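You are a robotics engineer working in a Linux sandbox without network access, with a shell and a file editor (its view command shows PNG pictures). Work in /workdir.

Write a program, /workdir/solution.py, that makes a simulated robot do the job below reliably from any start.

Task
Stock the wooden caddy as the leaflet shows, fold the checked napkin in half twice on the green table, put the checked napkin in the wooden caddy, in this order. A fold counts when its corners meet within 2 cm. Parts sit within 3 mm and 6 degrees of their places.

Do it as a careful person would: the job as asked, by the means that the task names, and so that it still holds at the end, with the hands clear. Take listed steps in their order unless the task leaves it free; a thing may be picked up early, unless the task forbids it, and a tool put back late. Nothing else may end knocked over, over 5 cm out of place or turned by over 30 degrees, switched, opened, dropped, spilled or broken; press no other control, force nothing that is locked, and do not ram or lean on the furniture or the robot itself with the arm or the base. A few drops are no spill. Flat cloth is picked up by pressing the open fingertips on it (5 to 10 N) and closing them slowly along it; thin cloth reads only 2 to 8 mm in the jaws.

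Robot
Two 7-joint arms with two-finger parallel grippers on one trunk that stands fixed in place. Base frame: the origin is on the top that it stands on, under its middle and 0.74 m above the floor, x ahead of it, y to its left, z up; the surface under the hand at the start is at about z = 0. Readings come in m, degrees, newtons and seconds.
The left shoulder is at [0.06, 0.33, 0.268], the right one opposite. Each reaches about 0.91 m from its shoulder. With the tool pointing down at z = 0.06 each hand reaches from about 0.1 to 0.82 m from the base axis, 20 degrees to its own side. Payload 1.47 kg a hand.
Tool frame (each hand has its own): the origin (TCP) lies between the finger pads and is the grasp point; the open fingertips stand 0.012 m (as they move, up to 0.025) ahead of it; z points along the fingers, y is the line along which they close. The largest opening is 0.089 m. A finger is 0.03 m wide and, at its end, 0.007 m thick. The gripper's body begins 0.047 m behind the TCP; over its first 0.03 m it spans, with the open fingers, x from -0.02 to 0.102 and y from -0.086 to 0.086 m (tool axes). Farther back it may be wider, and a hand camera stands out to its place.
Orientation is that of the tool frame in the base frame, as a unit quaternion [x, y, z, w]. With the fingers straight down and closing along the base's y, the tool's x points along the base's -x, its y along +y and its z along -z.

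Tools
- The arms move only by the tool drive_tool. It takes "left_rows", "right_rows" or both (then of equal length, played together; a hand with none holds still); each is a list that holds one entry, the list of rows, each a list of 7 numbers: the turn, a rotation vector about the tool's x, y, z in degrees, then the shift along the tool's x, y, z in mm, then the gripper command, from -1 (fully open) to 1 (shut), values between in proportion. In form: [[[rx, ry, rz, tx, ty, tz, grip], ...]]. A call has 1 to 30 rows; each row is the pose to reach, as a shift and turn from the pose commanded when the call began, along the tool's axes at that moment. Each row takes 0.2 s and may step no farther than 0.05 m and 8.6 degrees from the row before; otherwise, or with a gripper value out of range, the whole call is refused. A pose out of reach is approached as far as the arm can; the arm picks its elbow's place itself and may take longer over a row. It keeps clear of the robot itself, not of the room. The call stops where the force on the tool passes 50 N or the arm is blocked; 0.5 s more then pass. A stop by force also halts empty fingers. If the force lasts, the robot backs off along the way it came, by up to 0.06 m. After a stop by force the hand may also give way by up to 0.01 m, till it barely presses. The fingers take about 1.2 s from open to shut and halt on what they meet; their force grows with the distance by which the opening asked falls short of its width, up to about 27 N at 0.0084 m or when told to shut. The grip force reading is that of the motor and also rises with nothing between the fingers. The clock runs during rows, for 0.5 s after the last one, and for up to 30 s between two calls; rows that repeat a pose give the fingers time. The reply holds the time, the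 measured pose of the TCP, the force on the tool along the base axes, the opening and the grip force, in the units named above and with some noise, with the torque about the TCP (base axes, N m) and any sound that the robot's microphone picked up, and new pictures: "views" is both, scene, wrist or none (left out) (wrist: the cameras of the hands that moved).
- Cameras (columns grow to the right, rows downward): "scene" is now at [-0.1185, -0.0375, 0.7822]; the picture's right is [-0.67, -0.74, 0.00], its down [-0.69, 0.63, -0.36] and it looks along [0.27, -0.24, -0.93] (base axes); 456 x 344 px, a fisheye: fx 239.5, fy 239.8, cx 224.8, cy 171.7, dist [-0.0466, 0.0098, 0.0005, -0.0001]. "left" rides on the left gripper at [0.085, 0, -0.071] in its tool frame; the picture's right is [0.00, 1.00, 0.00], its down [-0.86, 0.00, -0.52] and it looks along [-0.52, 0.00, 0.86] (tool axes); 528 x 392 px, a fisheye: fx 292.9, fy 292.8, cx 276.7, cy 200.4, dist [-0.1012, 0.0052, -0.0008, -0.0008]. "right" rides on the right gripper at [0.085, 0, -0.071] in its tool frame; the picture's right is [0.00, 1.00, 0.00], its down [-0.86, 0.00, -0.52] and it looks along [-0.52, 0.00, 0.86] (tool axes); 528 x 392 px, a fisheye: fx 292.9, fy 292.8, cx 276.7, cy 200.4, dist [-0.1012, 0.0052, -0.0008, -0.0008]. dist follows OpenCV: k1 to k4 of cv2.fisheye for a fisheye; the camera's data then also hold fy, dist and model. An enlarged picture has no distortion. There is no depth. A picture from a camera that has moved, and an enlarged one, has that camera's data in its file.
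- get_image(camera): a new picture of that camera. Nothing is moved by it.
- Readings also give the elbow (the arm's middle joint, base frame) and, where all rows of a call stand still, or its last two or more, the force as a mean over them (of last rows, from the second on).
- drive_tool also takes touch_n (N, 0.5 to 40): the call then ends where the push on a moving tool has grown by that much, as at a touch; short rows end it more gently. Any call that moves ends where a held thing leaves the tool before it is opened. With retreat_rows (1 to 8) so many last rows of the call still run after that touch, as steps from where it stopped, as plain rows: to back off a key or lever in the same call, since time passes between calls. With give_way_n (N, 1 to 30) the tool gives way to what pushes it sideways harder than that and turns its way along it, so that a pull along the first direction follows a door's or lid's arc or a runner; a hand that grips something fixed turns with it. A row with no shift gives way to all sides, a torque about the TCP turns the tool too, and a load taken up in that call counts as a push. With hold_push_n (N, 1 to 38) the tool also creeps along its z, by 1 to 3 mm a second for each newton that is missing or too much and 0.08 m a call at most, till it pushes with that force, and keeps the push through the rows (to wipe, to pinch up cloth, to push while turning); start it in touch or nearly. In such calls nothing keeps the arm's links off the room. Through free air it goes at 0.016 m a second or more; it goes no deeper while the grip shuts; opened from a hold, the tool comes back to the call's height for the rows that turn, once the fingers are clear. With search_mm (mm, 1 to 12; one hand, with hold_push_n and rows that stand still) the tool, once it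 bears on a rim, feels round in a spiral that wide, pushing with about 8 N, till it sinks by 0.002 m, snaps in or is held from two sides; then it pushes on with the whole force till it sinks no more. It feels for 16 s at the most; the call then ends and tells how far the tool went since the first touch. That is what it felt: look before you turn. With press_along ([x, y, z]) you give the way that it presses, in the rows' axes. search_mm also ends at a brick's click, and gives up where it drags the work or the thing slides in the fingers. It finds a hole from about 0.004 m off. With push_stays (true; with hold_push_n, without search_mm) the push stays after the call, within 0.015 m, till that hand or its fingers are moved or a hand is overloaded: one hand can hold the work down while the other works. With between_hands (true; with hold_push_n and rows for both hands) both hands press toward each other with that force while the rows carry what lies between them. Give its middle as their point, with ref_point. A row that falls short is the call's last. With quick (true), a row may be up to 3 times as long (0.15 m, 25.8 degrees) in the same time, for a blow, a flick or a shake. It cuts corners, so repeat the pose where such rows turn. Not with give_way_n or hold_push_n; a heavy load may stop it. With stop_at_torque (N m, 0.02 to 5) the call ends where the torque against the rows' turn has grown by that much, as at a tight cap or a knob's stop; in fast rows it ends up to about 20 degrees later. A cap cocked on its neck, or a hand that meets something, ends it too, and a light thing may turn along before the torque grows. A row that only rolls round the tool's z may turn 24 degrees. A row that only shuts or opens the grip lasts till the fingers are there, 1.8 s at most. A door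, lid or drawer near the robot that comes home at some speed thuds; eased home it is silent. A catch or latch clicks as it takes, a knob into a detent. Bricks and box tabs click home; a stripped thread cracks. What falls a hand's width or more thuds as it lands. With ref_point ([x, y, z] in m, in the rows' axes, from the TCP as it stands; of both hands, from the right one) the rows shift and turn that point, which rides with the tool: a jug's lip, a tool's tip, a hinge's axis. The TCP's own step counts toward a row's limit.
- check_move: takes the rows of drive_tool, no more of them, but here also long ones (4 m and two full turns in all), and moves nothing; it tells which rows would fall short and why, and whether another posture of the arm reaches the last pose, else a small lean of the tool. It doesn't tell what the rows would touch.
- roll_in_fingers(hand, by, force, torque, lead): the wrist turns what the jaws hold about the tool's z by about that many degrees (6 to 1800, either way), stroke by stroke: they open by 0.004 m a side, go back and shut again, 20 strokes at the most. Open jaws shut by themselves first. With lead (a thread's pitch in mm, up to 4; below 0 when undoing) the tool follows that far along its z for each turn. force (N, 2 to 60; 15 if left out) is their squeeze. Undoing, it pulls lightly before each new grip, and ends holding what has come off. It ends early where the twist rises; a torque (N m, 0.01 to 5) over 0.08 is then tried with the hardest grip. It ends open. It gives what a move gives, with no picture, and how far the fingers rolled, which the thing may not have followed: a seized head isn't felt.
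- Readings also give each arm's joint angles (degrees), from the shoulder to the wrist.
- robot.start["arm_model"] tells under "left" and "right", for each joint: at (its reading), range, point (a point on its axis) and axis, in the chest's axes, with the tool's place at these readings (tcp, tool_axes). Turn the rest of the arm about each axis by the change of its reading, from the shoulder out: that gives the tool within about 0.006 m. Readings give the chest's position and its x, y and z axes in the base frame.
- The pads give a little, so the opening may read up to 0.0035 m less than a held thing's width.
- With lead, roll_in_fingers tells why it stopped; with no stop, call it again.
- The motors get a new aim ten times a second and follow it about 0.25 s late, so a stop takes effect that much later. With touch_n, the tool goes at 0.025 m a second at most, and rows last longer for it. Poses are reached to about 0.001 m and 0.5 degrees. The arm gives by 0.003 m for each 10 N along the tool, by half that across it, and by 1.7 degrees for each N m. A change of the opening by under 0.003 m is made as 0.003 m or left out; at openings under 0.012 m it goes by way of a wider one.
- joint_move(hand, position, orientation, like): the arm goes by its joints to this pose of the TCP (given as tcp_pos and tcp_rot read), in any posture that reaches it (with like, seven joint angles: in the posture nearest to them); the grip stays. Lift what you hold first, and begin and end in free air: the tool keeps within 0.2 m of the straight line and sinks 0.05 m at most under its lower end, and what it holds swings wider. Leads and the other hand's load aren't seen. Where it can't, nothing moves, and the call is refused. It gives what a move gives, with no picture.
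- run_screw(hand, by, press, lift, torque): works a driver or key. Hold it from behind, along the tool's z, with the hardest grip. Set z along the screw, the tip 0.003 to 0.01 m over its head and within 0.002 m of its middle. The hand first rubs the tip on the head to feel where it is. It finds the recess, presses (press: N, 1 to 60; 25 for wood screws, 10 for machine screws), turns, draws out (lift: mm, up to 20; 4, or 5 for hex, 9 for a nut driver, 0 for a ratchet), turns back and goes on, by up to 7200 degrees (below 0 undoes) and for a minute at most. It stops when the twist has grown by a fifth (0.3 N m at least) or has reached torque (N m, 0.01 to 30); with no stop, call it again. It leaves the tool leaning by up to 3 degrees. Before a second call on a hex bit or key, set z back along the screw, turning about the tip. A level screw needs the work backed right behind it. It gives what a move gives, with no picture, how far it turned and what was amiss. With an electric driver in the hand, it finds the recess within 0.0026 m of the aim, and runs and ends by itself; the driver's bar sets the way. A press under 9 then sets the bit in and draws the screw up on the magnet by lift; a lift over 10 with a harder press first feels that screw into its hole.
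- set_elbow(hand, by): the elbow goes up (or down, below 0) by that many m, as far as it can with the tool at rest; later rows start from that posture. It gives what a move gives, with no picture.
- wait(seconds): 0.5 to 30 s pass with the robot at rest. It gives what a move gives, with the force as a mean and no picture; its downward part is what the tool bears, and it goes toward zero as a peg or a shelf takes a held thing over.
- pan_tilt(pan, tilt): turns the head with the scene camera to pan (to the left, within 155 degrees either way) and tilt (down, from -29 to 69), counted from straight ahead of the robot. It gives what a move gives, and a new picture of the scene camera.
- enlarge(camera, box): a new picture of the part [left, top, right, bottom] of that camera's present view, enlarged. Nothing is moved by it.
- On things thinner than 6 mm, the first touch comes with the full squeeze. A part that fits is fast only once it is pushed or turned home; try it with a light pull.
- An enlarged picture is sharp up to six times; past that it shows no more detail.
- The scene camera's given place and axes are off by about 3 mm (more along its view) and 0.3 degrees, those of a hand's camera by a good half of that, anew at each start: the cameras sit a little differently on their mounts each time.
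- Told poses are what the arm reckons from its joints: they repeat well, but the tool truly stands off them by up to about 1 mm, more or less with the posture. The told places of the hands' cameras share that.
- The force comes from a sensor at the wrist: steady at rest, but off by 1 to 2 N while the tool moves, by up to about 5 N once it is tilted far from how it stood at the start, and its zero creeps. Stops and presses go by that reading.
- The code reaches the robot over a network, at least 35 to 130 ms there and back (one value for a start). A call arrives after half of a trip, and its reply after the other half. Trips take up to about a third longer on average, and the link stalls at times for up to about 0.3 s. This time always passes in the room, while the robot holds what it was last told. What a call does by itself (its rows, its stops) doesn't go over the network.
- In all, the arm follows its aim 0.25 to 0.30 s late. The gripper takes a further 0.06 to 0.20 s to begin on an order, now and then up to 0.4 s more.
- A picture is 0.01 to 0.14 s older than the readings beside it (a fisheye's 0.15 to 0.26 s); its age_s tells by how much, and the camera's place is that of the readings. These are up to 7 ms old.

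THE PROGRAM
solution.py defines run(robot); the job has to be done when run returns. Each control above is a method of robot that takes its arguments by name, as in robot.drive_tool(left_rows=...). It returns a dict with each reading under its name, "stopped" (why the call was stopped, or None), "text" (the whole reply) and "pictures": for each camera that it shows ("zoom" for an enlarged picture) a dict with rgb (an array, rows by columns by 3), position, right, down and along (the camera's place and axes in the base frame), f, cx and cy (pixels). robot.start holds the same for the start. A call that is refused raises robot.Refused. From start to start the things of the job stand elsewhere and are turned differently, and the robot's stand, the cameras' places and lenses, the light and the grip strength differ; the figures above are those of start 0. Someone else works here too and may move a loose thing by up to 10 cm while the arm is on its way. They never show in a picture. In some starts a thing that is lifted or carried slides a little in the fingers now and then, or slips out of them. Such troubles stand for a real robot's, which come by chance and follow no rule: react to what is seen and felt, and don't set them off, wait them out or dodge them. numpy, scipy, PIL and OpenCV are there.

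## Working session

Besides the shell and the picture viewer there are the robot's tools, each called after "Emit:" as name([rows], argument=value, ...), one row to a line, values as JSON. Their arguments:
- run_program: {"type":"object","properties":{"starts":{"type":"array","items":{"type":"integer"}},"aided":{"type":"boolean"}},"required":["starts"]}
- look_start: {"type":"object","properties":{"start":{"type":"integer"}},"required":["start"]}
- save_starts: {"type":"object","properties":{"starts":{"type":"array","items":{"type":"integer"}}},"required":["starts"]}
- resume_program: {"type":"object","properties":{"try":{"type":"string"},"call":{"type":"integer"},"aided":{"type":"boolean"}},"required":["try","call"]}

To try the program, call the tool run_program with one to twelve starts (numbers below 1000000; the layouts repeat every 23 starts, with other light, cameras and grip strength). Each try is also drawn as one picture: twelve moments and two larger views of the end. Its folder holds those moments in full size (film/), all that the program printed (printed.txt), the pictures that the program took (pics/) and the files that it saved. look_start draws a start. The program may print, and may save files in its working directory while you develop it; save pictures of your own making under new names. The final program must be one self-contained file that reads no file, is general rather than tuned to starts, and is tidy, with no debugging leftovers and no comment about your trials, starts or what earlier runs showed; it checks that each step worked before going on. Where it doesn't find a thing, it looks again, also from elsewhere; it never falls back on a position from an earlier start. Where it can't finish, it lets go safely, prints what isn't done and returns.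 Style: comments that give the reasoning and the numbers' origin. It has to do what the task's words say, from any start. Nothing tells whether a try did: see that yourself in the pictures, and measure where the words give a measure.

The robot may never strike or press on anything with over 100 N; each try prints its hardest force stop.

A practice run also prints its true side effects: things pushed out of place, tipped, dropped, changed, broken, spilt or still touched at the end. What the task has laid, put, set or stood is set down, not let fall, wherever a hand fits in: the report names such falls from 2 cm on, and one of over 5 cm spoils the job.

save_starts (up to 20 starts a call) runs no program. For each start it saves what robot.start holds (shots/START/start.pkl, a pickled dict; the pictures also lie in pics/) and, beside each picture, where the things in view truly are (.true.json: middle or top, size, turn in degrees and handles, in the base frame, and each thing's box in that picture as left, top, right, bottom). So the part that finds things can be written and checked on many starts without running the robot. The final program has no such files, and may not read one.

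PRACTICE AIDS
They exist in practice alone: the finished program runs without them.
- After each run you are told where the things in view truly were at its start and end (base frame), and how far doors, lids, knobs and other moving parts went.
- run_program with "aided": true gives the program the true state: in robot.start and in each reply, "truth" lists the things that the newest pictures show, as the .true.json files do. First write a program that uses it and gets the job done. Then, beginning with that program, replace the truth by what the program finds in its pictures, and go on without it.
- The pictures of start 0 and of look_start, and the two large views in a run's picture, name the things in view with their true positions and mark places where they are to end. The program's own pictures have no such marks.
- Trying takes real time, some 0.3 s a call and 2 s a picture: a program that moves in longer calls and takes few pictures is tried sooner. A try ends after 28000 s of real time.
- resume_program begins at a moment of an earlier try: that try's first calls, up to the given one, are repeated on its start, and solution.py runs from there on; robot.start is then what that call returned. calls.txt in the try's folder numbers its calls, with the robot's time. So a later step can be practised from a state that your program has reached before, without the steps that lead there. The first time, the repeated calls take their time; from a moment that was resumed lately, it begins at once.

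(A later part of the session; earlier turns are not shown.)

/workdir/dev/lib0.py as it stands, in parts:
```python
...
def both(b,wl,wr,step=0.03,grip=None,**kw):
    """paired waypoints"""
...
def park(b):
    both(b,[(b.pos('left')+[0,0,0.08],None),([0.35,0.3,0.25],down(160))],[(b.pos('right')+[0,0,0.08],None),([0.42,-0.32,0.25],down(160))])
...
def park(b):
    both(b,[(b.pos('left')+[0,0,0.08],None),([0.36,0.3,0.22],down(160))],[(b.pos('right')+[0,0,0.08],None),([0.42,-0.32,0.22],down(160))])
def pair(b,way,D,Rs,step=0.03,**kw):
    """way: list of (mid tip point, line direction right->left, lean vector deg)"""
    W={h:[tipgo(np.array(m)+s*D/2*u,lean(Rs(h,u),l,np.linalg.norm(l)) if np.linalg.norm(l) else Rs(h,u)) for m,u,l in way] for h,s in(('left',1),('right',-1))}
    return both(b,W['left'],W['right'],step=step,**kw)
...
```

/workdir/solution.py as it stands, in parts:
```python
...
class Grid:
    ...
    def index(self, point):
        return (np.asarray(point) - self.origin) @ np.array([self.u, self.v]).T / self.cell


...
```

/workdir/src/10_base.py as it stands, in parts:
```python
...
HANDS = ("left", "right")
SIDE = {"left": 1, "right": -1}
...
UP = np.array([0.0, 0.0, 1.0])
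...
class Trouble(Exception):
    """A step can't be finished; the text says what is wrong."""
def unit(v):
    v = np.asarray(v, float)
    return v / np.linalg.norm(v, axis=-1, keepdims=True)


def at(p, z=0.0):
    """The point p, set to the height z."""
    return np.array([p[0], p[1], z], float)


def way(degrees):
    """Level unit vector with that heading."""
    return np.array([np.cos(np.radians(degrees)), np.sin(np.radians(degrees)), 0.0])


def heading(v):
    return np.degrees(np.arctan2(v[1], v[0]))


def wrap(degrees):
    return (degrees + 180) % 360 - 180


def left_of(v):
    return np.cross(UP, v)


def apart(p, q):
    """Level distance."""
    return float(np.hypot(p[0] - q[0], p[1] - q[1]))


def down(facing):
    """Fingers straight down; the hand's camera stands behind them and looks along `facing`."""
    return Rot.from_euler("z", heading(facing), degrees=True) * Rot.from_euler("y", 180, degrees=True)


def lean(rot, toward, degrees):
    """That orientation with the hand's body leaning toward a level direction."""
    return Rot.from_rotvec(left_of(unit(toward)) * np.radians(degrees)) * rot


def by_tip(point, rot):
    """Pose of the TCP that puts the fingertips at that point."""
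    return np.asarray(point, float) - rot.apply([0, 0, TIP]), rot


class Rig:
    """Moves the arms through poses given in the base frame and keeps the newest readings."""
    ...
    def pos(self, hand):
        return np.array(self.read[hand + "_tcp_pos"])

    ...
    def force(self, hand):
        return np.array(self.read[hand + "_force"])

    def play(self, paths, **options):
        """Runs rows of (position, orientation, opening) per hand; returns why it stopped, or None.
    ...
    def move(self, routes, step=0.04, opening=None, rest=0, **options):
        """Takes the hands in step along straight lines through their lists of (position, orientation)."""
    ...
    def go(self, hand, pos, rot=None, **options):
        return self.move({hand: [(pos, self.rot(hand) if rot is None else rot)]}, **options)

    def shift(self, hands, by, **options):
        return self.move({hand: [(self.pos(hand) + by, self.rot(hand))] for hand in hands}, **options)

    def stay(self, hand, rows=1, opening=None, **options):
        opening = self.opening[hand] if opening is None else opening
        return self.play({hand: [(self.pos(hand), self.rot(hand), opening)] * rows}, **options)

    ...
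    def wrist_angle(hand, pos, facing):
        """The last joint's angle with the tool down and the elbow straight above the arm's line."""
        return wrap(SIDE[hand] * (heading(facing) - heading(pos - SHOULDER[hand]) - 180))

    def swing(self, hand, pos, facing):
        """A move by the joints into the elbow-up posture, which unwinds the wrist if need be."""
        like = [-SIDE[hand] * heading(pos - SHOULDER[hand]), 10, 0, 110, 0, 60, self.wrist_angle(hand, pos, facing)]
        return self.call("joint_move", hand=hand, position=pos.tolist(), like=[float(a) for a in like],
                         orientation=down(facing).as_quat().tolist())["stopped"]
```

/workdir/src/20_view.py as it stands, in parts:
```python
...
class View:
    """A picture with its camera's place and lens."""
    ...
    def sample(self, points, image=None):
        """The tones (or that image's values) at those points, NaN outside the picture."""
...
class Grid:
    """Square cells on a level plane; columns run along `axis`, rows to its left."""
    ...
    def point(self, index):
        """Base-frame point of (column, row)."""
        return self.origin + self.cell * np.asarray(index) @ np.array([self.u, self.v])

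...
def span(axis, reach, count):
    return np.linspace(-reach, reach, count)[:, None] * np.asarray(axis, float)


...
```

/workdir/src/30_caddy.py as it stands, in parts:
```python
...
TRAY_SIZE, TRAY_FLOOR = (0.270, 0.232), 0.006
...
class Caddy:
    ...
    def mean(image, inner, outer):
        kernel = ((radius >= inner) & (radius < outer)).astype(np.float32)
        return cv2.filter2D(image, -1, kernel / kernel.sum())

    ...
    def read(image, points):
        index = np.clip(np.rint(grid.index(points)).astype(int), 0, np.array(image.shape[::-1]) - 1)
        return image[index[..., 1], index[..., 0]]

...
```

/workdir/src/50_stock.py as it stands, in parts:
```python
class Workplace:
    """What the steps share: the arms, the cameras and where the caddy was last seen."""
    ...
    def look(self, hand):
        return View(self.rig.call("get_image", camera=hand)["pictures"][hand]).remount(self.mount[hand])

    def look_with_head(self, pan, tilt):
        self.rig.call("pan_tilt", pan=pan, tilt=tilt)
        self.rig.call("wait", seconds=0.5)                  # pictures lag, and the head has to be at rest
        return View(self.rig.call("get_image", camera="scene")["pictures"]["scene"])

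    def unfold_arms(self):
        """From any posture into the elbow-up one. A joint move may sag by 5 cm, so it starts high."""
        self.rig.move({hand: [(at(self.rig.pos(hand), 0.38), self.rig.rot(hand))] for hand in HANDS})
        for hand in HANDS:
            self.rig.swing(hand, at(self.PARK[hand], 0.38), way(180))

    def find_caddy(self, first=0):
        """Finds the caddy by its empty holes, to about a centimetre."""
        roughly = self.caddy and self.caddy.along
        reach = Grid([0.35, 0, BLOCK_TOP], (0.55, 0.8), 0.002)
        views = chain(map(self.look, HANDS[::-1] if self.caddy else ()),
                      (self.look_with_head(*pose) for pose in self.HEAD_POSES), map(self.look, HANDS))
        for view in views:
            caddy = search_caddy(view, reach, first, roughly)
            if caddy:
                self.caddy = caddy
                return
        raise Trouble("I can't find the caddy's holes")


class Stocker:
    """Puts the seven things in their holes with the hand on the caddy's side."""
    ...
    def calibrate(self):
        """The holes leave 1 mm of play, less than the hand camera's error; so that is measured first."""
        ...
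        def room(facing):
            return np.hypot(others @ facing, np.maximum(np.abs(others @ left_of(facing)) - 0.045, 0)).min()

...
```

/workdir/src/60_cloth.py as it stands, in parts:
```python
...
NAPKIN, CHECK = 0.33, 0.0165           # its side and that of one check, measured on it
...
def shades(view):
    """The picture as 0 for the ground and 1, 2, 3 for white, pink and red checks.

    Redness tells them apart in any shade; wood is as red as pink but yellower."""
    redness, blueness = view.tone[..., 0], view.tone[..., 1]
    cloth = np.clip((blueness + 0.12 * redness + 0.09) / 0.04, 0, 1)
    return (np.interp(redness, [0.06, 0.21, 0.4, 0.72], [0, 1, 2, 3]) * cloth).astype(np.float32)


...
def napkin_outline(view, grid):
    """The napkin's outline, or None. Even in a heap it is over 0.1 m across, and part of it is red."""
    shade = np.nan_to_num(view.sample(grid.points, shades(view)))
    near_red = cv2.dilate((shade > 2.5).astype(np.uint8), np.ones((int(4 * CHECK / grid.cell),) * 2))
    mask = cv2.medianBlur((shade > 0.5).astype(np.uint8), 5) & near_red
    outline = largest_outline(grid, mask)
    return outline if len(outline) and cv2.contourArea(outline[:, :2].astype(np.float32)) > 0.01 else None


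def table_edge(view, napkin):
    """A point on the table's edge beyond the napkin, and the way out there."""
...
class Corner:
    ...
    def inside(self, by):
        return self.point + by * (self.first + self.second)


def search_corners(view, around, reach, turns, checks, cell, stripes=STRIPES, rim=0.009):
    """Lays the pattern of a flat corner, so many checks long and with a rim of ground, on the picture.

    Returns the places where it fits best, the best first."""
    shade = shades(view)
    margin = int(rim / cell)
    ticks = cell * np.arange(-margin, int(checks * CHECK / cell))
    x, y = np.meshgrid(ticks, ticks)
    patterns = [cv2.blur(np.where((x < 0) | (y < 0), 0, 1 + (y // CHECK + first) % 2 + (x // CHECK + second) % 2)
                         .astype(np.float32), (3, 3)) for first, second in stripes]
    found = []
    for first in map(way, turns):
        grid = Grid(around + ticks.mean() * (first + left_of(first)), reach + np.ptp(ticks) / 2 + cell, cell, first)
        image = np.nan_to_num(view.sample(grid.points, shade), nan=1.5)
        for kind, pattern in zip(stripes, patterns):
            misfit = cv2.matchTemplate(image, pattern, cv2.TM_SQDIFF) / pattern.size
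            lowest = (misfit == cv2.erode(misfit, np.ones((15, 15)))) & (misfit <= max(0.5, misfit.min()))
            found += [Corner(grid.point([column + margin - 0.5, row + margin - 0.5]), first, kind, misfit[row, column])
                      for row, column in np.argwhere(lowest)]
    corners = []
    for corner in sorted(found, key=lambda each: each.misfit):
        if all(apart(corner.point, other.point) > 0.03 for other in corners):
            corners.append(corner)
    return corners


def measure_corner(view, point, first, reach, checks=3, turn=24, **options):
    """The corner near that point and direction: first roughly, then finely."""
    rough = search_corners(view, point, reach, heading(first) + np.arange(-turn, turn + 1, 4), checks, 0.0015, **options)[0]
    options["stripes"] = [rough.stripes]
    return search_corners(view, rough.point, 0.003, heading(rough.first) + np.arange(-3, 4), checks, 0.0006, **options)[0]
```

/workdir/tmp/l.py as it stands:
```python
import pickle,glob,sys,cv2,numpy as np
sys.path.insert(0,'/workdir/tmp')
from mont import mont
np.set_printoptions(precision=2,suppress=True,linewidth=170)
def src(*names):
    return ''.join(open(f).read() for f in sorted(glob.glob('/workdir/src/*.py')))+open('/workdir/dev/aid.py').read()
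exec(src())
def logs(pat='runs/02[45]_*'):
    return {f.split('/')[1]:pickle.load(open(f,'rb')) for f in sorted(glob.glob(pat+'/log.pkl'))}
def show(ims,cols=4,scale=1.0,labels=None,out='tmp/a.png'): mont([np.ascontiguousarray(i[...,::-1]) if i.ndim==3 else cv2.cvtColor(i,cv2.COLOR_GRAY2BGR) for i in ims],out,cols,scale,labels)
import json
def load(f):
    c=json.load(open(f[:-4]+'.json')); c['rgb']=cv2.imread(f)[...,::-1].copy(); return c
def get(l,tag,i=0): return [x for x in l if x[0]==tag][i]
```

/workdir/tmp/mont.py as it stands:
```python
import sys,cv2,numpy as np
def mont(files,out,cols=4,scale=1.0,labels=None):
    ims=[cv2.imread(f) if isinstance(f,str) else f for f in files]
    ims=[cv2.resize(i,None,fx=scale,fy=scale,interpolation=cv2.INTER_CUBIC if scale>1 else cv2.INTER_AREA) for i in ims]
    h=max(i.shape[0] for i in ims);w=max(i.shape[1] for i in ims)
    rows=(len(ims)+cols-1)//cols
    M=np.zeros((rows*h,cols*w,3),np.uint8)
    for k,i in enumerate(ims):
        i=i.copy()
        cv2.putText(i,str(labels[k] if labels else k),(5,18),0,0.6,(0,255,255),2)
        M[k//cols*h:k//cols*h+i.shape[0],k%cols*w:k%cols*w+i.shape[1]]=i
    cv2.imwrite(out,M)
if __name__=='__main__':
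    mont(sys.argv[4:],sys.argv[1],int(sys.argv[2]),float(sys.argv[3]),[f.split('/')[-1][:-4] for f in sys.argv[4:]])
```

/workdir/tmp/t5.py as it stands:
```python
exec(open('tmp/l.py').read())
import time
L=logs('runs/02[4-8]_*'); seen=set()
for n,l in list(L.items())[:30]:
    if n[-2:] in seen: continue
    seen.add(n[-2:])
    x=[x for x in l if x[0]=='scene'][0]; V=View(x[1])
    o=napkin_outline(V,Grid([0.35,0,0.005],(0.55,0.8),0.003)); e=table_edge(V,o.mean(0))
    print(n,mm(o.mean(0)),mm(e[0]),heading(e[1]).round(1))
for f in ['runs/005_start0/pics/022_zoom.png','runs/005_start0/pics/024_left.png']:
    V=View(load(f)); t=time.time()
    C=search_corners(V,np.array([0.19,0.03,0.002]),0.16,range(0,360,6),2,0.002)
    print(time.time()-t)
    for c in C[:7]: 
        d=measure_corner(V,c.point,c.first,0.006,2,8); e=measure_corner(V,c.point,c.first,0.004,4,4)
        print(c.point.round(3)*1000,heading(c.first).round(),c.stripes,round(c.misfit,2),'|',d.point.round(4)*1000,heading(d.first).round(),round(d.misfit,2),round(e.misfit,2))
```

```bash
cd /workdir && python3 - <<'E'
p='src/60_cloth.py'; s=open(p).read()
s=s.replace('''"""The picture as 0 for the ground and 1, 2, 3 for white, pink and red checks.''','''"""The picture as 0 for the ground and 2, 3, 4 for white, pink and red checks.''')
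s=s.replace('[0, 1, 2, 3]) * cloth','[0, 2, 3, 4]) * cloth').replace('(shade > 2.5)','(shade > 3.5)').replace('(shade > 0.5)','(shade > 1)').replace('0, 1 + (y //','0, 2 + (y //').replace('nan=1.5','nan=2')
open(p,'w').write(s)
E
sed -i 's/\[:30\]/[:0]/' tmp/t5.py; python3 tmp/t5.py
```

```text
0.40819668769836426
[168. 156.   2.] -138.0 (0, 1) 0.25 | [167.4 154.7   2. ] -137.0 0.18 0.41
[122. -91.   2.] 36.0 (0, 0) 0.26 | [122.7 -90.4   2. ] 38.0 0.29 0.76
[ 81. -41.   2.] -48.0 (0, 1) 0.4 | [ 82.6 -40.8   2. ] -50.0 0.43 0.88
[59. 32.  2.] -6.0 (1, 0) 0.5 | [57.7 33.2  2. ] -8.0 0.54 1.46
[169. -67.   2.] 108.0 (1, 0) 0.55 | [168.  -68.4   2. ] 107.0 0.68 1.24
[304. -16.   2.] 90.0 (0, 1) 0.57 | [304.2 -16.7   2. ] 89.0 0.65 1.24
[71. 77.  2.] -108.0 (0, 1) 0.59 | [70.5 75.8  2. ] -109.0 0.76 2.23
0.43927884101867676
[121. -87.   2.] 36.0 (0, 0) 0.19 | [121.9 -86.    2. ] 37.0 0.26 0.57
[168. 159.   2.] -138.0 (0, 1) 0.2 | [168.4 158.4   2. ] -138.0 0.23 0.32
[268. 109.   2.] -174.0 (0, 1) 0.34 | [267.9 109.3   2. ] -171.0 0.47 1.04
[ 79. -38.   2.] -30.0 (0, 1) 0.38 | [ 79.7 -38.7   2. ] -28.0 0.61 1.48
[32. 43.  2.] -18.0 (0, 0) 0.44 | [31.6 44.8  2. ] -21.0 0.61 1.63
[164. -69.   2.] 96.0 (0, 0) 0.45 | [161.5 -71.6   2. ] 91.0 0.58 1.29
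[36. 74.  2.] -90.0 (0, 1) 0.49 | [34.6 72.1  2. ] -83.0 0.64 1.46
```

```bash
cd /workdir && cat >> src/60_cloth.py <<'E'


def hem_near(view, spot, out):
    """Where the cloth ends, going out through the spot; None if that isn't within 25 mm."""
    steps = np.arange(-0.025, 0.025, 0.0005)
    strip = spot + steps[:, None, None] * out + span(left_of(out), 0.006, 5)
    cloth = np.flatnonzero((view.sample(strip, shades(view)) > 1).mean(1) > 0.5)
    return spot + steps[cloth[-1]] * out if len(cloth) and cloth[-1] < len(steps) - 6 else None
E
python3 - <<'E'
p='/workdir/src/50_stock.py'; s=open(p).read()
s=s.replace('''    def find_caddy(self''','''    def park(self):
        """Straight up first, till the fingertips clear the bottles."""
        rig = self.rig
        rig.move({hand: [(at(rig.pos(hand), max(0.16, rig.pos(hand)[2])), down(rig.facing(hand))),
                         (self.PARK[hand], down(way(180)))] for hand in HANDS})

    def find_caddy(self''')
open(p,'w').write(s)
E
cat > src/70_fold.py <<'E'


class ClothHands:
    """The ways in which the hands take hold of cloth, shift it and let it go."""

    BITE = 0.04            # cloth gathered in a pinch; much less springs out from between the pads
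    NARROW = 0.013         # the fingers make smaller openings only by way of wider ones

    def __init__(self, place):
        self.place, self.rig = place, place.rig

    def tips(self, routes, **options):
        return self.rig.move({hand: [by_tip(*pose) for pose in route] for hand, route in routes.items()}, **options)

    def look_at(self, spots, facing, height=0.14):
        """Views {hand: view}, each taken from nearly straight above that hand's spot."""
        self.tips({hand: [(at(spot, height) + 0.04 * facing, down(facing))] for hand, spot in spots.items()}, rest=2)
        return {hand: self.place.look(hand) for hand in spots}

    def layers(self, hand):
        """How many layers the hand holds: each is doubled in the pinch and reads about 2 mm."""
        return int((self.rig.width(hand) + 0.0008) / 0.002)

    def pinch(self, hand, hem, out, facing, layers):
        """Gathers all the layers at a hem, and lifts them just off the table.

        The outer finger starts on the bare table and sweeps the cloth against the inner
        one. That stands higher by the cloth's thickness, so the hand leans to load both."""
        rig, wide = self.rig, self.BITE + 0.006

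        def rot(opening):
            return lean(down(facing), out, min(12, np.degrees(0.001 * layers / (opening + 0.009))))

        spot = hem + (wide / 2 - self.BITE) * out
        self.tips({hand: [(at(spot, z), rot(wide)) for z in (0.06, 0.018, 0.005 + 0.001 * layers)]}, opening=wide)
        rig.stay(hand, 7, hold_push_n=8)
        tip, give = rig.tip(hand), rig.rot(hand) * rot(wide).inv()
        rows = [(*by_tip(tip - (wide - opening) / 2 * out, give * rot(opening)), opening)
                for opening in np.linspace(wide, self.NARROW, 10)[1:]]
        rig.play({hand: rows + [(*rows[-1][:2], 0)] * 2}, hold_push_n=8)
        rig.shift([hand], 0.008 * UP)
        note('pinch', hand, rig.width(hand))

    def rub(self, hand, spot, facing, push, by=None):
        """Presses the fingertips on the cloth and, if told to, drags its top layer by that much."""
        rig = self.rig
        self.tips({hand: [(at(spot, z), down(facing)) for z in (0.05, 0.02, 0.008)]}, opening=self.NARROW)
        rig.stay(hand, 7, hold_push_n=push)
        if by is not None:
            rig.shift([hand], by, step=0.008, hold_push_n=push)
        rig.shift([hand], 0.05 * UP)

    def slip_off(self):
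        """Opens a little while drawing back along the leaning fingers, so that the pleats unroll flat."""
        rig = self.rig
        rig.play({hand: [(rig.pos(hand), rig.rot(hand), 0.012)] * 2
                  + [(rig.pos(hand) + part * (0.006 * UP - rig.rot(hand).apply([0, 0, 0.045])), rig.rot(hand), 0.03)
                     for part in (0.25, 0.5, 0.75, 1)] for hand in HANDS})

    def open_outward(self, out):
        """Opens with the inner fingers standing still, which lets the pleats out the way they came."""
        rig = self.rig
        rig.play({hand: [(rig.pos(hand) + opening / 2 * out, rig.rot(hand), opening)
                         for opening in [*np.linspace(self.NARROW, 0.05, 5), 0.05, 0.05]] for hand in HANDS})

    def pinch_pair(self, hems, out, facing, layers):
        """Both hands take one side, one behind the other; that leaves their bodies little room.

        The hand in front goes first, and leans away from the other's camera."""
        rig = self.rig
        behind, front = sorted(HANDS, key=lambda hand: -hems[hand] @ facing)
        self.tips({front: [(at(hems[front], 0.1), down(facing))],
                   behind: [(at(hems[behind], 0.12) + 0.1 * facing, down(facing))]}, opening=self.BITE + 0.006)
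        for hand in (front, behind):
            self.tips({hand: [(at(hems[hand], 0.08), down(facing))]}, rest=2)
            hem = hem_near(self.place.look(hand), hems[hand], out)
            note('hem', hand, None if hem is None else round(1000 * (hem - hems[hand]) @ out))
            if hem is None:
                return False
            self.pinch(hand, hem, out, facing, layers)
            if hand == front:
                self.tips({hand: [(at(rig.tip(hand), 0.007), lean(down(facing), -facing, 12))]})
        return True


class Folder(ClothHands):
    """Spreads the napkin, folds it twice and lays it in the caddy's tray."""

    INSET = 0.015          # half a finger's width: the pinch then ends flush with the side hem

    def find_napkin(self):
        """An enlarged view of the napkin from the head, its outline there, and the whole view."""
        place = self.place
        place.park()
        for pose in place.HEAD_POSES:
            whole = place.look_with_head(*pose)
            outline = napkin_outline(whole, Grid([0.35, 0, 0.005], (0.55, 0.8), 0.003))
            if outline is not None:
                pixels = whole.pixels(outline)
                box = np.clip([pixels.min(0) - 20, pixels.max(0) + 20], 0, whole.tone.shape[1::-1]).astype(int)
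                view = View(self.rig.call("enlarge", camera="scene", box=box.ravel().tolist())["pictures"]["zoom"])
                return view, outline, whole
        raise Trouble("I can't find the napkin")

    def choose_corners(self, view, outline):
        """Two flat corners {hand: corner} at the ends of one hem, with the cloth beyond that hem."""
        middle = (outline.min(0) + outline.max(0)) / 2
        corners = search_corners(view, at(middle, 0.002), np.ptp(outline, axis=0).max() * 0.7, range(0, 360, 6), 2, 0.002)
        note('corners', [(mm(c.point)[:2], round(heading(c.first)), c.stripes, round(float(c.misfit), 2)) for c in corners[:4]])
        pairs = [(left.misfit + right.misfit, left, right) for left in corners for right in corners
                 if left.stripes == (right.stripes[1], 1 - right.stripes[0])
                 and left.point[1] - right.point[1] > 0.15
                 and abs(self.rig.wrist_angle("left", left.point, -left.first)) < 165
                 and abs(self.rig.wrist_angle("right", right.point, right.second)) < 165]
        return dict(zip(HANDS, min(pairs, key=lambda pair: pair[0])[1:])) if pairs else None

    @staticmethod
    def hems(hand, corner):
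        """Directions from a corner that the hand is to take: along the hem to be held, and along the side."""
        return (corner.first, corner.second)[::SIDE[hand]]

    def flatten(self, hand, corner):
        """Measures the corner from close by, and draws it out till no pleat lies within the bite."""
        for _ in range(3):
            along, side = self.hems(hand, corner)
            facing = -SIDE[hand] * along
            view = self.look_at({hand: corner.point}, facing)[hand]
            corner = measure_corner(view, corner.point, corner.first, 0.02, 2, stripes=[corner.stripes])
            wider = measure_corner(view, corner.point, corner.first, 0.003, 4, 4, stripes=[corner.stripes])
            note('corner', hand, corner.point, corner.misfit, wider.point, wider.misfit)
            if corner.misfit > 0.5:
                return None
            if wider.misfit < 0.45:
                return wider
            side = self.hems(hand, corner)[1]
            self.rub(hand, corner.inside(CHECK), facing, 3, -0.04 * side)
            corner.point = corner.point - 0.04 * side
        return corner

    def stretch(self, side):
        """Draws the held hem taut, to about 1 N; returns the distance between the hands."""
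        rig = self.rig

        def pull():
            return (rig.force("right") - rig.force("left")) @ side / 2

        slack = pull()
        while pull() - slack < 0.75 and apart(rig.pos("left"), rig.pos("right")) < NAPKIN + 0.01:
            rig.move({hand: [(rig.pos(hand) + 0.004 * SIDE[hand] * side, rig.rot(hand))] for hand in HANDS})
        return apart(rig.pos("left"), rig.pos("right")) - 0.002 * (pull() - slack)    # the arms give 2 mm a newton

    def fold_once(self):
        rig, place = self.rig, self.place
        view, outline, whole = self.find_napkin()
        edge, out = table_edge(whole, outline.mean(0))
        side = left_of(out)
        corners = self.choose_corners(view, outline)
        for hand in HANDS:
            rig.swing(hand, at(corners[hand].point, 0.22) + 0.06 * way(45 * SIDE[hand]), -SIDE[hand] * self.hems(hand, corners[hand])[0])
        for hand in HANDS[::-1]:
            corners[hand] = self.flatten(hand, corners[hand])
        for hand in HANDS:
            along, inward = self.hems(hand, corners[hand])
            self.pinch(hand, corners[hand].point + self.INSET * along, -inward, -SIDE[hand] * along, 1)
            rig.shift([hand], 0.012 * UP)
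        # the place of the fold
        middle = max((place.caddy.tray @ side) + TRAY_SIZE[0] / 2 + 0.01 + 0.03 + NAPKIN / 2, -1) * side
        brink = edge @ out
        start = {hand: (rig.tip(hand), heading(rig.facing(hand))) for hand in HANDS}
        self.tips({hand: [(at(tip + part * (middle + 0.14 * SIDE[hand] * side + (brink - 0.075) * out - tip), z),
                           down(way(turn + min(1, 1.6 * part) * wrap(heading(side) - turn))))
                          for part, z in ((0.15, 0.12), (0.35, 0.25), (1, 0.36))]
                   for hand, (tip, turn) in start.items()}, step=0.03)
        width = self.stretch(side)
        note('width', width)
        drop = NAPKIN - self.BITE
        comb = [(0.025, drop + 0.05), (0.025, drop - 0.06), (-0.045, drop - 0.075), (-0.175, 0.145), (max(-0.285, 0.09 - brink), 0.10), (-0.2, 0.125)]
        self.tips({hand: [(at(middle + width / 2 * SIDE[hand] * side + (brink + far) * out, z), down(side)) for far, z in comb]
                   for hand in HANDS}, step=0.025, rest=2)
        free = {}
        for hand in HANDS:
            guess = at(middle + NAPKIN / 2 * SIDE[hand] * side + (brink - 0.03) * out, 0.002)
            free[hand] = measure_corner(place.look(hand), guess, -out if hand == "right" and 0 else (-side if hand == "left" else -out) , 0.025) if 0 else \
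                measure_corner(place.look(hand), guess, -out if hand == "left" else side, 0.025)
            note('free', hand, free[hand].point, free[hand].misfit, free[hand].stripes, corners[hand].stripes)
        side = unit(free["left"].point - free["right"].point)
        out, hem = -left_of(side), (free["left"].point + free["right"].point) / 2
        arc = [(0.07, 0.10, 20), (0.025, 0.06, 40), (0, 0.025, 40), (0, 0.014, 40)]
        self.tips({hand: [(at(hem + width / 2 * SIDE[hand] * side - (self.BITE + short + T('short1', 0)) * out, z), lean(down(side), out, tilt))
                          for short, z, tilt in arc] for hand in HANDS}, step=0.02)
        self.slip_off()
        stage('fold1')
        for hand in HANDS:
            self.rub(hand, free[hand].inside(0.02), side, 10)
        views = self.look_at({hand: free[hand].point for hand in HANDS}, side)
        tops = {}
        for hand in HANDS:
            stripes = corners[hand].stripes[::-1]
            tops[hand] = measure_corner(views[hand], at(free[hand].point, 0.005), free[hand].first, 0.013, 4, 8, stripes=[stripes], rim=0)
            note('top', hand, tops[hand].point, tops[hand].misfit)
        stage('pressed1')
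        self.ends = {hand: at(free[hand].point + tops[hand].point) / 2 for hand in HANDS}

    def fold_twice(self):
        rig = self.rig
        start, goal = self.ends["left"], self.ends["right"]
        forward = unit(goal - start)
        facing = -left_of(forward)
        hems = {"left": at(start, 0.003) + 0.012 * facing, "right": at(start, 0.003) + 0.155 * facing}
        self.pinch_pair(hems, -forward, facing, 2)
        crease = (start + goal) / 2
        arc = [(0.08, 0.025, 0), (0.28, 0.07, 3), (0.5, 0.10, 10), (0.76, 0.078, 25), (0.94, 0.04, 35), (1, 0.018, 35)]
        routes = {}
        for hand, away in (("left", 10), ("right", -2)):
            tip = rig.tip(hand)
            travel = (2 * (crease - tip) @ forward + T('over2', 0.005)) * forward + T('side2', 0.006) * facing
            routes[hand] = [(at(tip + part * travel, z), lean(lean(down(facing), -facing, away), forward, tilt)) for part, z, tilt in arc]
        self.tips(routes, step=0.02)
        self.slip_off()
        stage('fold2')
        self.corner, self.forward = goal, forward
        rig.move({hand: [(at(rig.pos(hand), 0.16) - 0.06 * SIDE[hand] * facing * (1 + SIDE[hand]), down(facing))] for hand in HANDS})
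        self.rub("right", goal + 0.02 * (facing - forward), facing, 10)
        stage('pressed2')

    def stow(self):
        rig, caddy = self.rig, self.place.caddy
        side = -self.forward
        out = -left_of(side)
        self.place.park()
        base = at(self.corner, 0.005) - 0.163 * out
        hems = {"right": base + 0.012 * side, "left": base + 0.155 * side}
        self.pinch_pair(hems, -out, side, 4)
        width, here = apart(rig.tip("left"), rig.tip("right")), at(rig.tip("left") + rig.tip("right")) / 2
        drop = NAPKIN / 2 - self.BITE
        tray = at(caddy.tray) + 0.02 * caddy.along
        wall = TRAY_SIZE[1] / 2
        route = [(here + 0.06 * out, 0.07, 0), (here + 0.1 * out, drop + 0.01, 0), (here + 0.1 * out, drop + 0.06, 0),
                 (tray + (wall + 0.035) * out, drop + 0.06, 0), (tray + (wall + 0.035) * out, drop + 0.015, 0),
                 (tray + (wall - 0.055) * out, drop - 0.03, 3), (tray + (wall - 0.105) * out, 0.06, 8),
                 (tray + (wall - 0.02 - drop) * out, 0.028, 10)]
        self.tips({hand: [(at(spot + width / 2 * SIDE[hand] * side, z), lean(lean(down(side), side, away), out, tilt))
                          for spot, z, tilt in route] for hand, away in (("left", 2), ("right", -10))}, step=0.02)
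        self.open_outward(-out)
        rig.move({hand: [(at(rig.pos(hand), 0.16) + 0.02 * SIDE[hand] * side, down(side))] for hand in HANDS})
        self.place.park()
        stage('tray')
E
cat > dev/aid.py <<'E'

def ab(a,b,z=0.0): return np.array([(b-a)*0.70711,(a+b)*0.70711,z])
def toab(p): p=np.array(p); return np.stack([(p[...,1]-p[...,0])*0.70711,(p[...,0]+p[...,1])*0.70711],-1)
UA=ab(1,0); UB=ab(0,1)
NAMES=['white shaker','black shaker','red sauce bottle','green sauce bottle','orange sauce bottle','ranch bottle','lime juice bottle']
def things(r):
    t=r.get('truth'); t=t.get('things',[]) if isinstance(t,dict) else t or []
    return {x['name']:x for x in t if 'centre' in x or 'own_corners' in x}
def mm(p): p=np.array(p); return np.round(1000*np.r_[toab(p),p[2:]],1).tolist()
NOTES=[]
def note(tag,*v): NOTES.append((tag,v))
TUNE={}
def T(k,d): return TUNE.get(k,d)
def stage(tag): pass
E
cat > dev/log.py <<'E'
import pickle,traceback
LOG=[]; TR={}; RIG=[]; OUT=[]
_call=Rig.call
def call(s,tool,**kw):
    RIG[:]=[s]
    r=_call(s,tool,**kw); TR.update(things(r))
    for c,p in (r.get('pictures') or {}).items(): LOG.append((c,p,things(r),{h:(s.pos(h),s.rot(h).as_quat()) for h in HANDS}))
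    if 'search_mm' in kw: say('search')
    elif r.get('stopped') and 'touch_n' not in kw: say('STOP',r['stopped'][:70])
    return r
Rig.call=call
def say(*a): OUT.append(' '.join(map(str,a)))
def own(): return np.array(TR['checked napkin']['own_corners'])
def i3(v): return ','.join('%.0f'%x for x in v)
def err(p):
    if 'checked napkin' not in TR: return i3(mm(p)[:2])
    return p
def note(tag,*v):
    NOTES.append((tag,v,len(LOG)))
    aided='checked napkin' in TR
    if tag=='pinch': say(f'{v[0][0]}w{v[1]*1000:.1f}')
    elif tag=='hem': say(f'hem{v[1]}')
    elif tag=='width': say(f'D{v[0]*1000:.0f}')
    elif tag=='corner' and aided: 
        C=own(); c=C[np.argmin(np.linalg.norm(C-v[1],axis=1))]; say(f'c{v[0][0]}({i3(mm(v[3]-c)[:2])} {v[2]:.2f} {v[4]:.2f})')
    elif tag in('free','top') and aided:
        k={('free','left'):0,('free','right'):1,('top','left'):3,('top','right'):2}[tag,v[0]]; say(f'{tag}{k}({i3(mm(v[1]-own()[k])[:2])} {v[2]:.2f})')
    elif tag in ('corners','stands'): pass
    else: say(tag,*v)
def stage(tag):
    if 'checked napkin' not in TR: return
    RIG[0].call('get_image',camera='scene'); C=own(); NOTES.append((tag,C,len(LOG)))
    g=max(np.linalg.norm(C[i]-C[j]) for i in range(4) for j in range(i))
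    if g>0.1: say(f'\n {tag} 3-0 {i3(mm(C[3]-C[0]))} 2-1 {i3(mm(C[2]-C[1]))} |')
    else: say(f'\n {tag} '+' '.join(f'{k}-1 {i3(mm(C[k]-C[1]))}' for k in (2,3,0))+f' MAX {1000*g:.0f} |')
def finish():
    print(*OUT); pickle.dump((LOG,NOTES),open('log.pkl','wb'))
E
cat > dev/e4.py <<'E'
def run(robot):
    try:
        w=Workplace(robot); w.unfold_arms(); w.find_caddy(); s=Stocker(w); s.calibrate()
        f=Folder(w); f.fold_once(); f.fold_twice(); f.stow()
    except Exception: say(traceback.format_exc()[-600:])
    finish()
E
python3 - <<'E'
exec(open('/workdir/tmp/l.py').read().replace("open('/workdir/dev/aid.py').read()","open('/workdir/dev/aid.py').read()"))
for hand,first in (('left',-UB),('left',-UA),('right',UA),('right',-UB)): print(hand,mm(first),mm(left_of(first)))
E
```

```text
left [0.0, -1000.0, -0.0] [-1000.0, 0.0, 0.0]
left [-1000.0, 0.0, -0.0] [0.0, 1000.0, -0.0]
right [1000.0, 0.0, 0.0] [0.0, -1000.0, 0.0]
right [0.0, -1000.0, -0.0] [-1000.0, 0.0, 0.0]
```

```bash
cd /workdir && python3 - <<'E'
p='src/70_fold.py'; s=open(p).read()
i=s.index('            free[hand] = measure_corner(place.look(hand), guess, -out if hand == "right" and 0'); j=s.index("            note('free'")
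s=s[:i]+'            free[hand] = measure_corner(place.look(hand), guess, -out if hand == "left" else side, 0.025)\n'+s[j:]
s=s.replace('''        behind, front = sorted(HANDS, key=lambda hand: -hems[hand] @ facing)
        self.tips({front: [(at(hems[front], 0.1), down(facing))],
                   behind: [(at(hems[behind], 0.12) + 0.1 * facing, down(facing))]}, opening=self.BITE + 0.006)
        for hand in (front, behind):''','''        behind, front = sorted(HANDS, key=lambda hand: hems[hand] @ facing)
        self.tips({behind: [(at(hems[behind], 0.1), down(facing))],
                   front: [(at(hems[front], 0.12) + 0.1 * facing, down(facing))]}, opening=self.BITE + 0.006)
        for hand in (behind, front):''').replace('if hand == front:','if hand == behind:').replace("The hand in front goes first","The hand behind goes first")
open(p,'w').write(s)
E
cat > mk.sh <<'E'
#!/bin/bash
cd /workdir; cat src/*.py dev/aid.py dev/log.py dev/$1.py > solution.py; python3 -c "import solution"
E
chmod +x mk.sh; ./mk.sh e4
```

```text
(no output)
```

Emit:
run_program(starts=[31,44], aided=true)

```text
start 31: the program ran to its end; ended at 205 s after 107 calls; force stops 0; side effects: none; picture: runs/029_start31/film.png
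truly, at the start (base frame, m): white shaker middle [0.717, -0.297, 0.048], turned 135.0 degrees; black shaker middle [0.674, -0.419, 0.048], turned 135.0 degrees; red sauce bottle middle [0.552, -0.462, 0.055], turned 135.0 degrees; green sauce bottle middle [0.729, -0.364, 0.055], turned 135.0 degrees; orange sauce bottle middle [0.607, -0.407, 0.055], turned 135.0 degrees; ranch bottle middle [0.662, -0.352, 0.055], turned 135.0 degrees; lime juice bottle middle [0.619, -0.474, 0.055], turned 135.0 degrees; checked napkin middle [0.194, 0.027, 0.014], its own corners [[0.247, 0.031, 0.001], [0.231, -0.055, 0.004], [0.12, -0.092, 0.001], [0.168, 0.155, 0.001]], 35% lying open; green table top [0.214, -0.26, 0.0], turned 135.0 degrees; wooden caddy top [0.508, -0.227, 0.006], turned 135.0 degrees; table caddy leaflet middle [0.309, -0.598, 0.133], turned 115.0 degrees; wooden caddy middle [0.486, -0.249, 0.015], turned 135.0 degrees
truly, at the end (base frame, m): white shaker middle [0.717, -0.297, 0.048], turned 135.0 degrees; black shaker middle [0.674, -0.419, 0.048], turned 135.0 degrees; red sauce bottle middle [0.552, -0.462, 0.055], turned 135.0 degrees; green sauce bottle middle [0.729, -0.364, 0.055], turned 135.0 degrees; orange sauce bottle middle [0.607, -0.407, 0.055], turned 135.0 degrees; ranch bottle middle [0.662, -0.352, 0.055], turned 135.0 degrees; lime juice bottle middle [0.619, -0.474, 0.055], turned 135.0 degrees; checked napkin middle [0.545, -0.161, 0.02], its own corners [[0.64, -0.259, 0.012], [0.511, -0.004, 0.001], [0.487, -0.028, 0.001], [0.579, -0.22, 0.007]], 32% lying open; green table top [0.214, -0.26, 0.0], turned 135.0 degrees; wooden caddy top [0.508, -0.227, 0.006], turned 135.0 degrees; wooden caddy middle [0.486, -0.249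, 0.015], turned 135.0 degrees; table caddy leaflet middle [0.309, -0.598, 0.133], turned 115.0 degrees; soup bowl middle [0.368, 0.679, 0.194], turned -135.0 degrees; bottle board middle [0.654, -0.399, 0.004], turned 135.0 degrees
STOP stopped (right hand): the arm was blocked; the commanded pose is now t cr(1,1 0.29 0.62) cr(0,2 0.25 0.35) cl(-0,-1 0.20 0.37) lw2.4 rw2.4 D309 free0(1,11 0.45) free1(-2,-1 0.22) 
 fold1 3-0 6,-45,-7 2-1 3,-27,12 | top3(-9,53 0.98) top2(4,20 0.80) 
 pressed1 3-0 6,-50,-3 2-1 3,-27,1 | hem4 lw2.4 hem0 rw3.6 
 fold2 2-1 3,-31,1 3-1 -10,-79,2 0-1 6,-13,26 MAX 80 | 
 pressed2 2-1 4,-35,1 3-1 -10,-79,2 0-1 -1,-11,14 MAX 80 | hem10 rw2.9 hemNone 
 tray 3-0 71,-16,-5 2-1 0,-34,0 |

start 44: the program ran to its end; ended at 206 s after 109 calls; force stops 2, the hardest at 141 N; side effects: pressed on the robot itself with the arm or base; picture: runs/029_start44/film.png
truly, at the start (base frame, m): white shaker middle [0.717, -0.297, 0.048], turned 135.0 degrees; black shaker middle [0.674, -0.419, 0.048], turned 135.0 degrees; red sauce bottle middle [0.552, -0.462, 0.055], turned 135.0 degrees; green sauce bottle middle [0.729, -0.364, 0.055], turned 135.0 degrees; orange sauce bottle middle [0.607, -0.407, 0.055], turned 135.0 degrees; ranch bottle middle [0.662, -0.352, 0.055], turned 135.0 degrees; lime juice bottle middle [0.619, -0.474, 0.055], turned 135.0 degrees; checked napkin middle [0.194, 0.027, 0.014], its own corners [[0.247, 0.031, 0.001], [0.231, -0.056, 0.004], [0.12, -0.092, 0.001], [0.168, 0.155, 0.001]], 35% lying open; green table top [0.214, -0.26, 0.0], turned 135.0 degrees; wooden caddy top [0.508, -0.227, 0.006], turned 135.0 degrees; table caddy leaflet middle [0.334, -0.637, 0.133], turned 153.0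 degrees; wooden caddy middle [0.486, -0.249, 0.015], turned 135.0 degrees; bottle board middle [0.654, -0.4, 0.004], turned 135.0 degrees
truly, at the end (base frame, m): white shaker middle [0.717, -0.297, 0.048], turned 135.0 degrees; black shaker middle [0.674, -0.419, 0.048], turned 135.0 degrees; red sauce bottle middle [0.552, -0.462, 0.055], turned 135.0 degrees; green sauce bottle middle [0.729, -0.364, 0.055], turned 135.0 degrees; orange sauce bottle middle [0.607, -0.407, 0.055], turned 135.0 degrees; ranch bottle middle [0.662, -0.352, 0.055], turned 135.0 degrees; lime juice bottle middle [0.619, -0.474, 0.055], turned 135.0 degrees; checked napkin middle [0.508, -0.204, 0.012], its own corners [[0.499, -0.156, 0.018], [0.622, -0.191, 0.007], [0.625, -0.197, 0.009], [0.62, -0.194, 0.01]], 24% lying open; green table top [0.214, -0.26, 0.0], turned 135.0 degrees; wooden caddy top [0.508, -0.227, 0.006], turned 135.0 degrees; wooden caddy middle [0.486, -0.249, 0.015], turned 135.0 degrees; table caddy leaflet middle [0.334, -0.637, 0.133], turned 153.0 degrees; soup bowl middle [0.368, 0.679, 0.194], turned -135.0 degrees; bottle board middle [0.654, -0.4, 0.004], turned 135.0 degrees
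STOP stopped (right hand): the arm was blocked; the commanded pose is now t cr(2,2 0.28 0.58) cr(2,3 0.24 0.34) cl(3,-0 0.23 0.47) cl(2,1 0.22 0.25) lw2.1 rw2.4 D309 free0(2,0 0.34) free1(0,-0 0.25) 
 fold1 3-0 -1,-24,19 2-1 -1,-1,13 | top3(1,5 0.49) top2(2,1 0.40) 
 pressed1 3-0 3,-13,1 2-1 -1,2,7 | hem-1 lw2.4 hem5 rw2.4 
 fold2 3-0 -124,73,-1 2-1 -1,4,1 | 
 pressed2 3-0 -129,76,-3 2-1 -0,3,2 | STOP stopped in row 6 (left hand): the force on the tool passed its limit a STOP stopped in row 3 (right hand): the force on the tool passed its limit  STOP stopped in row 1 (right hand): the arm was blocked; the commanded pose hem0 rw6.6 hem-11 lw3.2 
 tray 3-0 -112,59,-8 2-1 -6,-2,2 |
```

```bash
cd /workdir && head -c 1500 runs/029_start44/calls.txt; echo ...; grep -n -i "stop" runs/029_start44/calls.txt | cut -c1-400; sed -n 76,84p runs/029_start44/calls.txt | cut -c1-300; cat > tmp/s.py <<'E'
# usage: s.py run cols scale first last : montage of the logged pictures
exec(open('tmp/l.py').read())
LOG,N=pickle.load(open(f'runs/{sys.argv[1]}/log.pkl','rb')); a,b=int(sys.argv[4]),int(sys.argv[5])
idx=[i for i in range(len(LOG))][a:b]
show([LOG[i][1]['rgb'] for i in idx],int(sys.argv[2]),float(sys.argv[3]),[f'{i} {LOG[i][0]} '+' '.join(t for t,v,k in N if k==i+1) for i in idx])
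E
python3 tmp/s.py 029_start31 5 0.7 4 24
```

```text
1 1.2 s drive_tool
2 4.6 s joint_move
3 8.3 s joint_move
4 9.9 s pan_tilt
5 11.0 s wait
6 11.0 s get_image
7 13.4 s joint_move
8 14.8 s drive_tool
9 14.8 s get_image
10 19.2 s joint_move
11 20.6 s drive_tool
12 20.6 s get_image
13 25.1 s drive_tool
14 26.1 s pan_tilt
15 27.2 s wait
16 27.2 s get_image
17 27.3 s enlarge
18 30.5 s joint_move
19 34.3 s joint_move
20 36.1 s drive_tool
21 36.1 s get_image
22 37.8 s drive_tool
23 39.8 s drive_tool
24 41.6 s drive_tool
25 42.6 s drive_tool
26 44.2 s drive_tool
27 44.2 s get_image
28 45.7 s drive_tool
29 45.8 s get_image
30 47.6 s drive_tool
31 49.5 s drive_tool
32 51.0 s drive_tool
33 51.9 s drive_tool
34 53.5 s drive_tool
35 53.6 s get_image
36 56.5 s drive_tool
37 58.5 s drive_tool
38 66.1 s drive_tool
39 66.9 s drive_tool
40 67.7 s drive_tool
41 69.5 s drive_tool
42 71.5 s drive_tool
43 79.1 s drive_tool
44 79.9 s drive_tool
45 80.7 s drive_tool
46 85.6 s drive_tool
47 86.4 s drive_tool
48 87.2 s drive_tool
49 88.0 s drive_tool
50 89.6 s drive_tool
51 96.2 s drive_tool
52 96.2 s get_image
53 96.4 s get_image
54 99.7 s drive_tool
55 102.1 s drive_tool
56 102.1 s get_image
57 104.4 s drive_tool
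58 106.4 s drive_tool
59 107.4 s drive_tool
60 109.6 s drive_tool
61 111.6 s drive_tool
62 112.6 s drive_tool
63 114.2 s drive_tool
64 114.3 s get_image
65 114.3 s get_image
66 114.5 s get_image
67 117.7 s drive_tool
68 118.8 s drive_tool
69 118.9 s get_image
70 120.3 s drive_tool
71 122.3 s drive_tool
72 129.9 s drive_tool
73 130.7 s drive_...
76 133.3 s get_image
77 134.7 s drive_tool
78 136.7 s drive_tool
79 144.3 s drive_tool
80 145.1 s drive_tool
81 149.9 s drive_tool
82 151.9 s drive_tool
83 152.0 s get_image
84 153.7 s drive_tool
```

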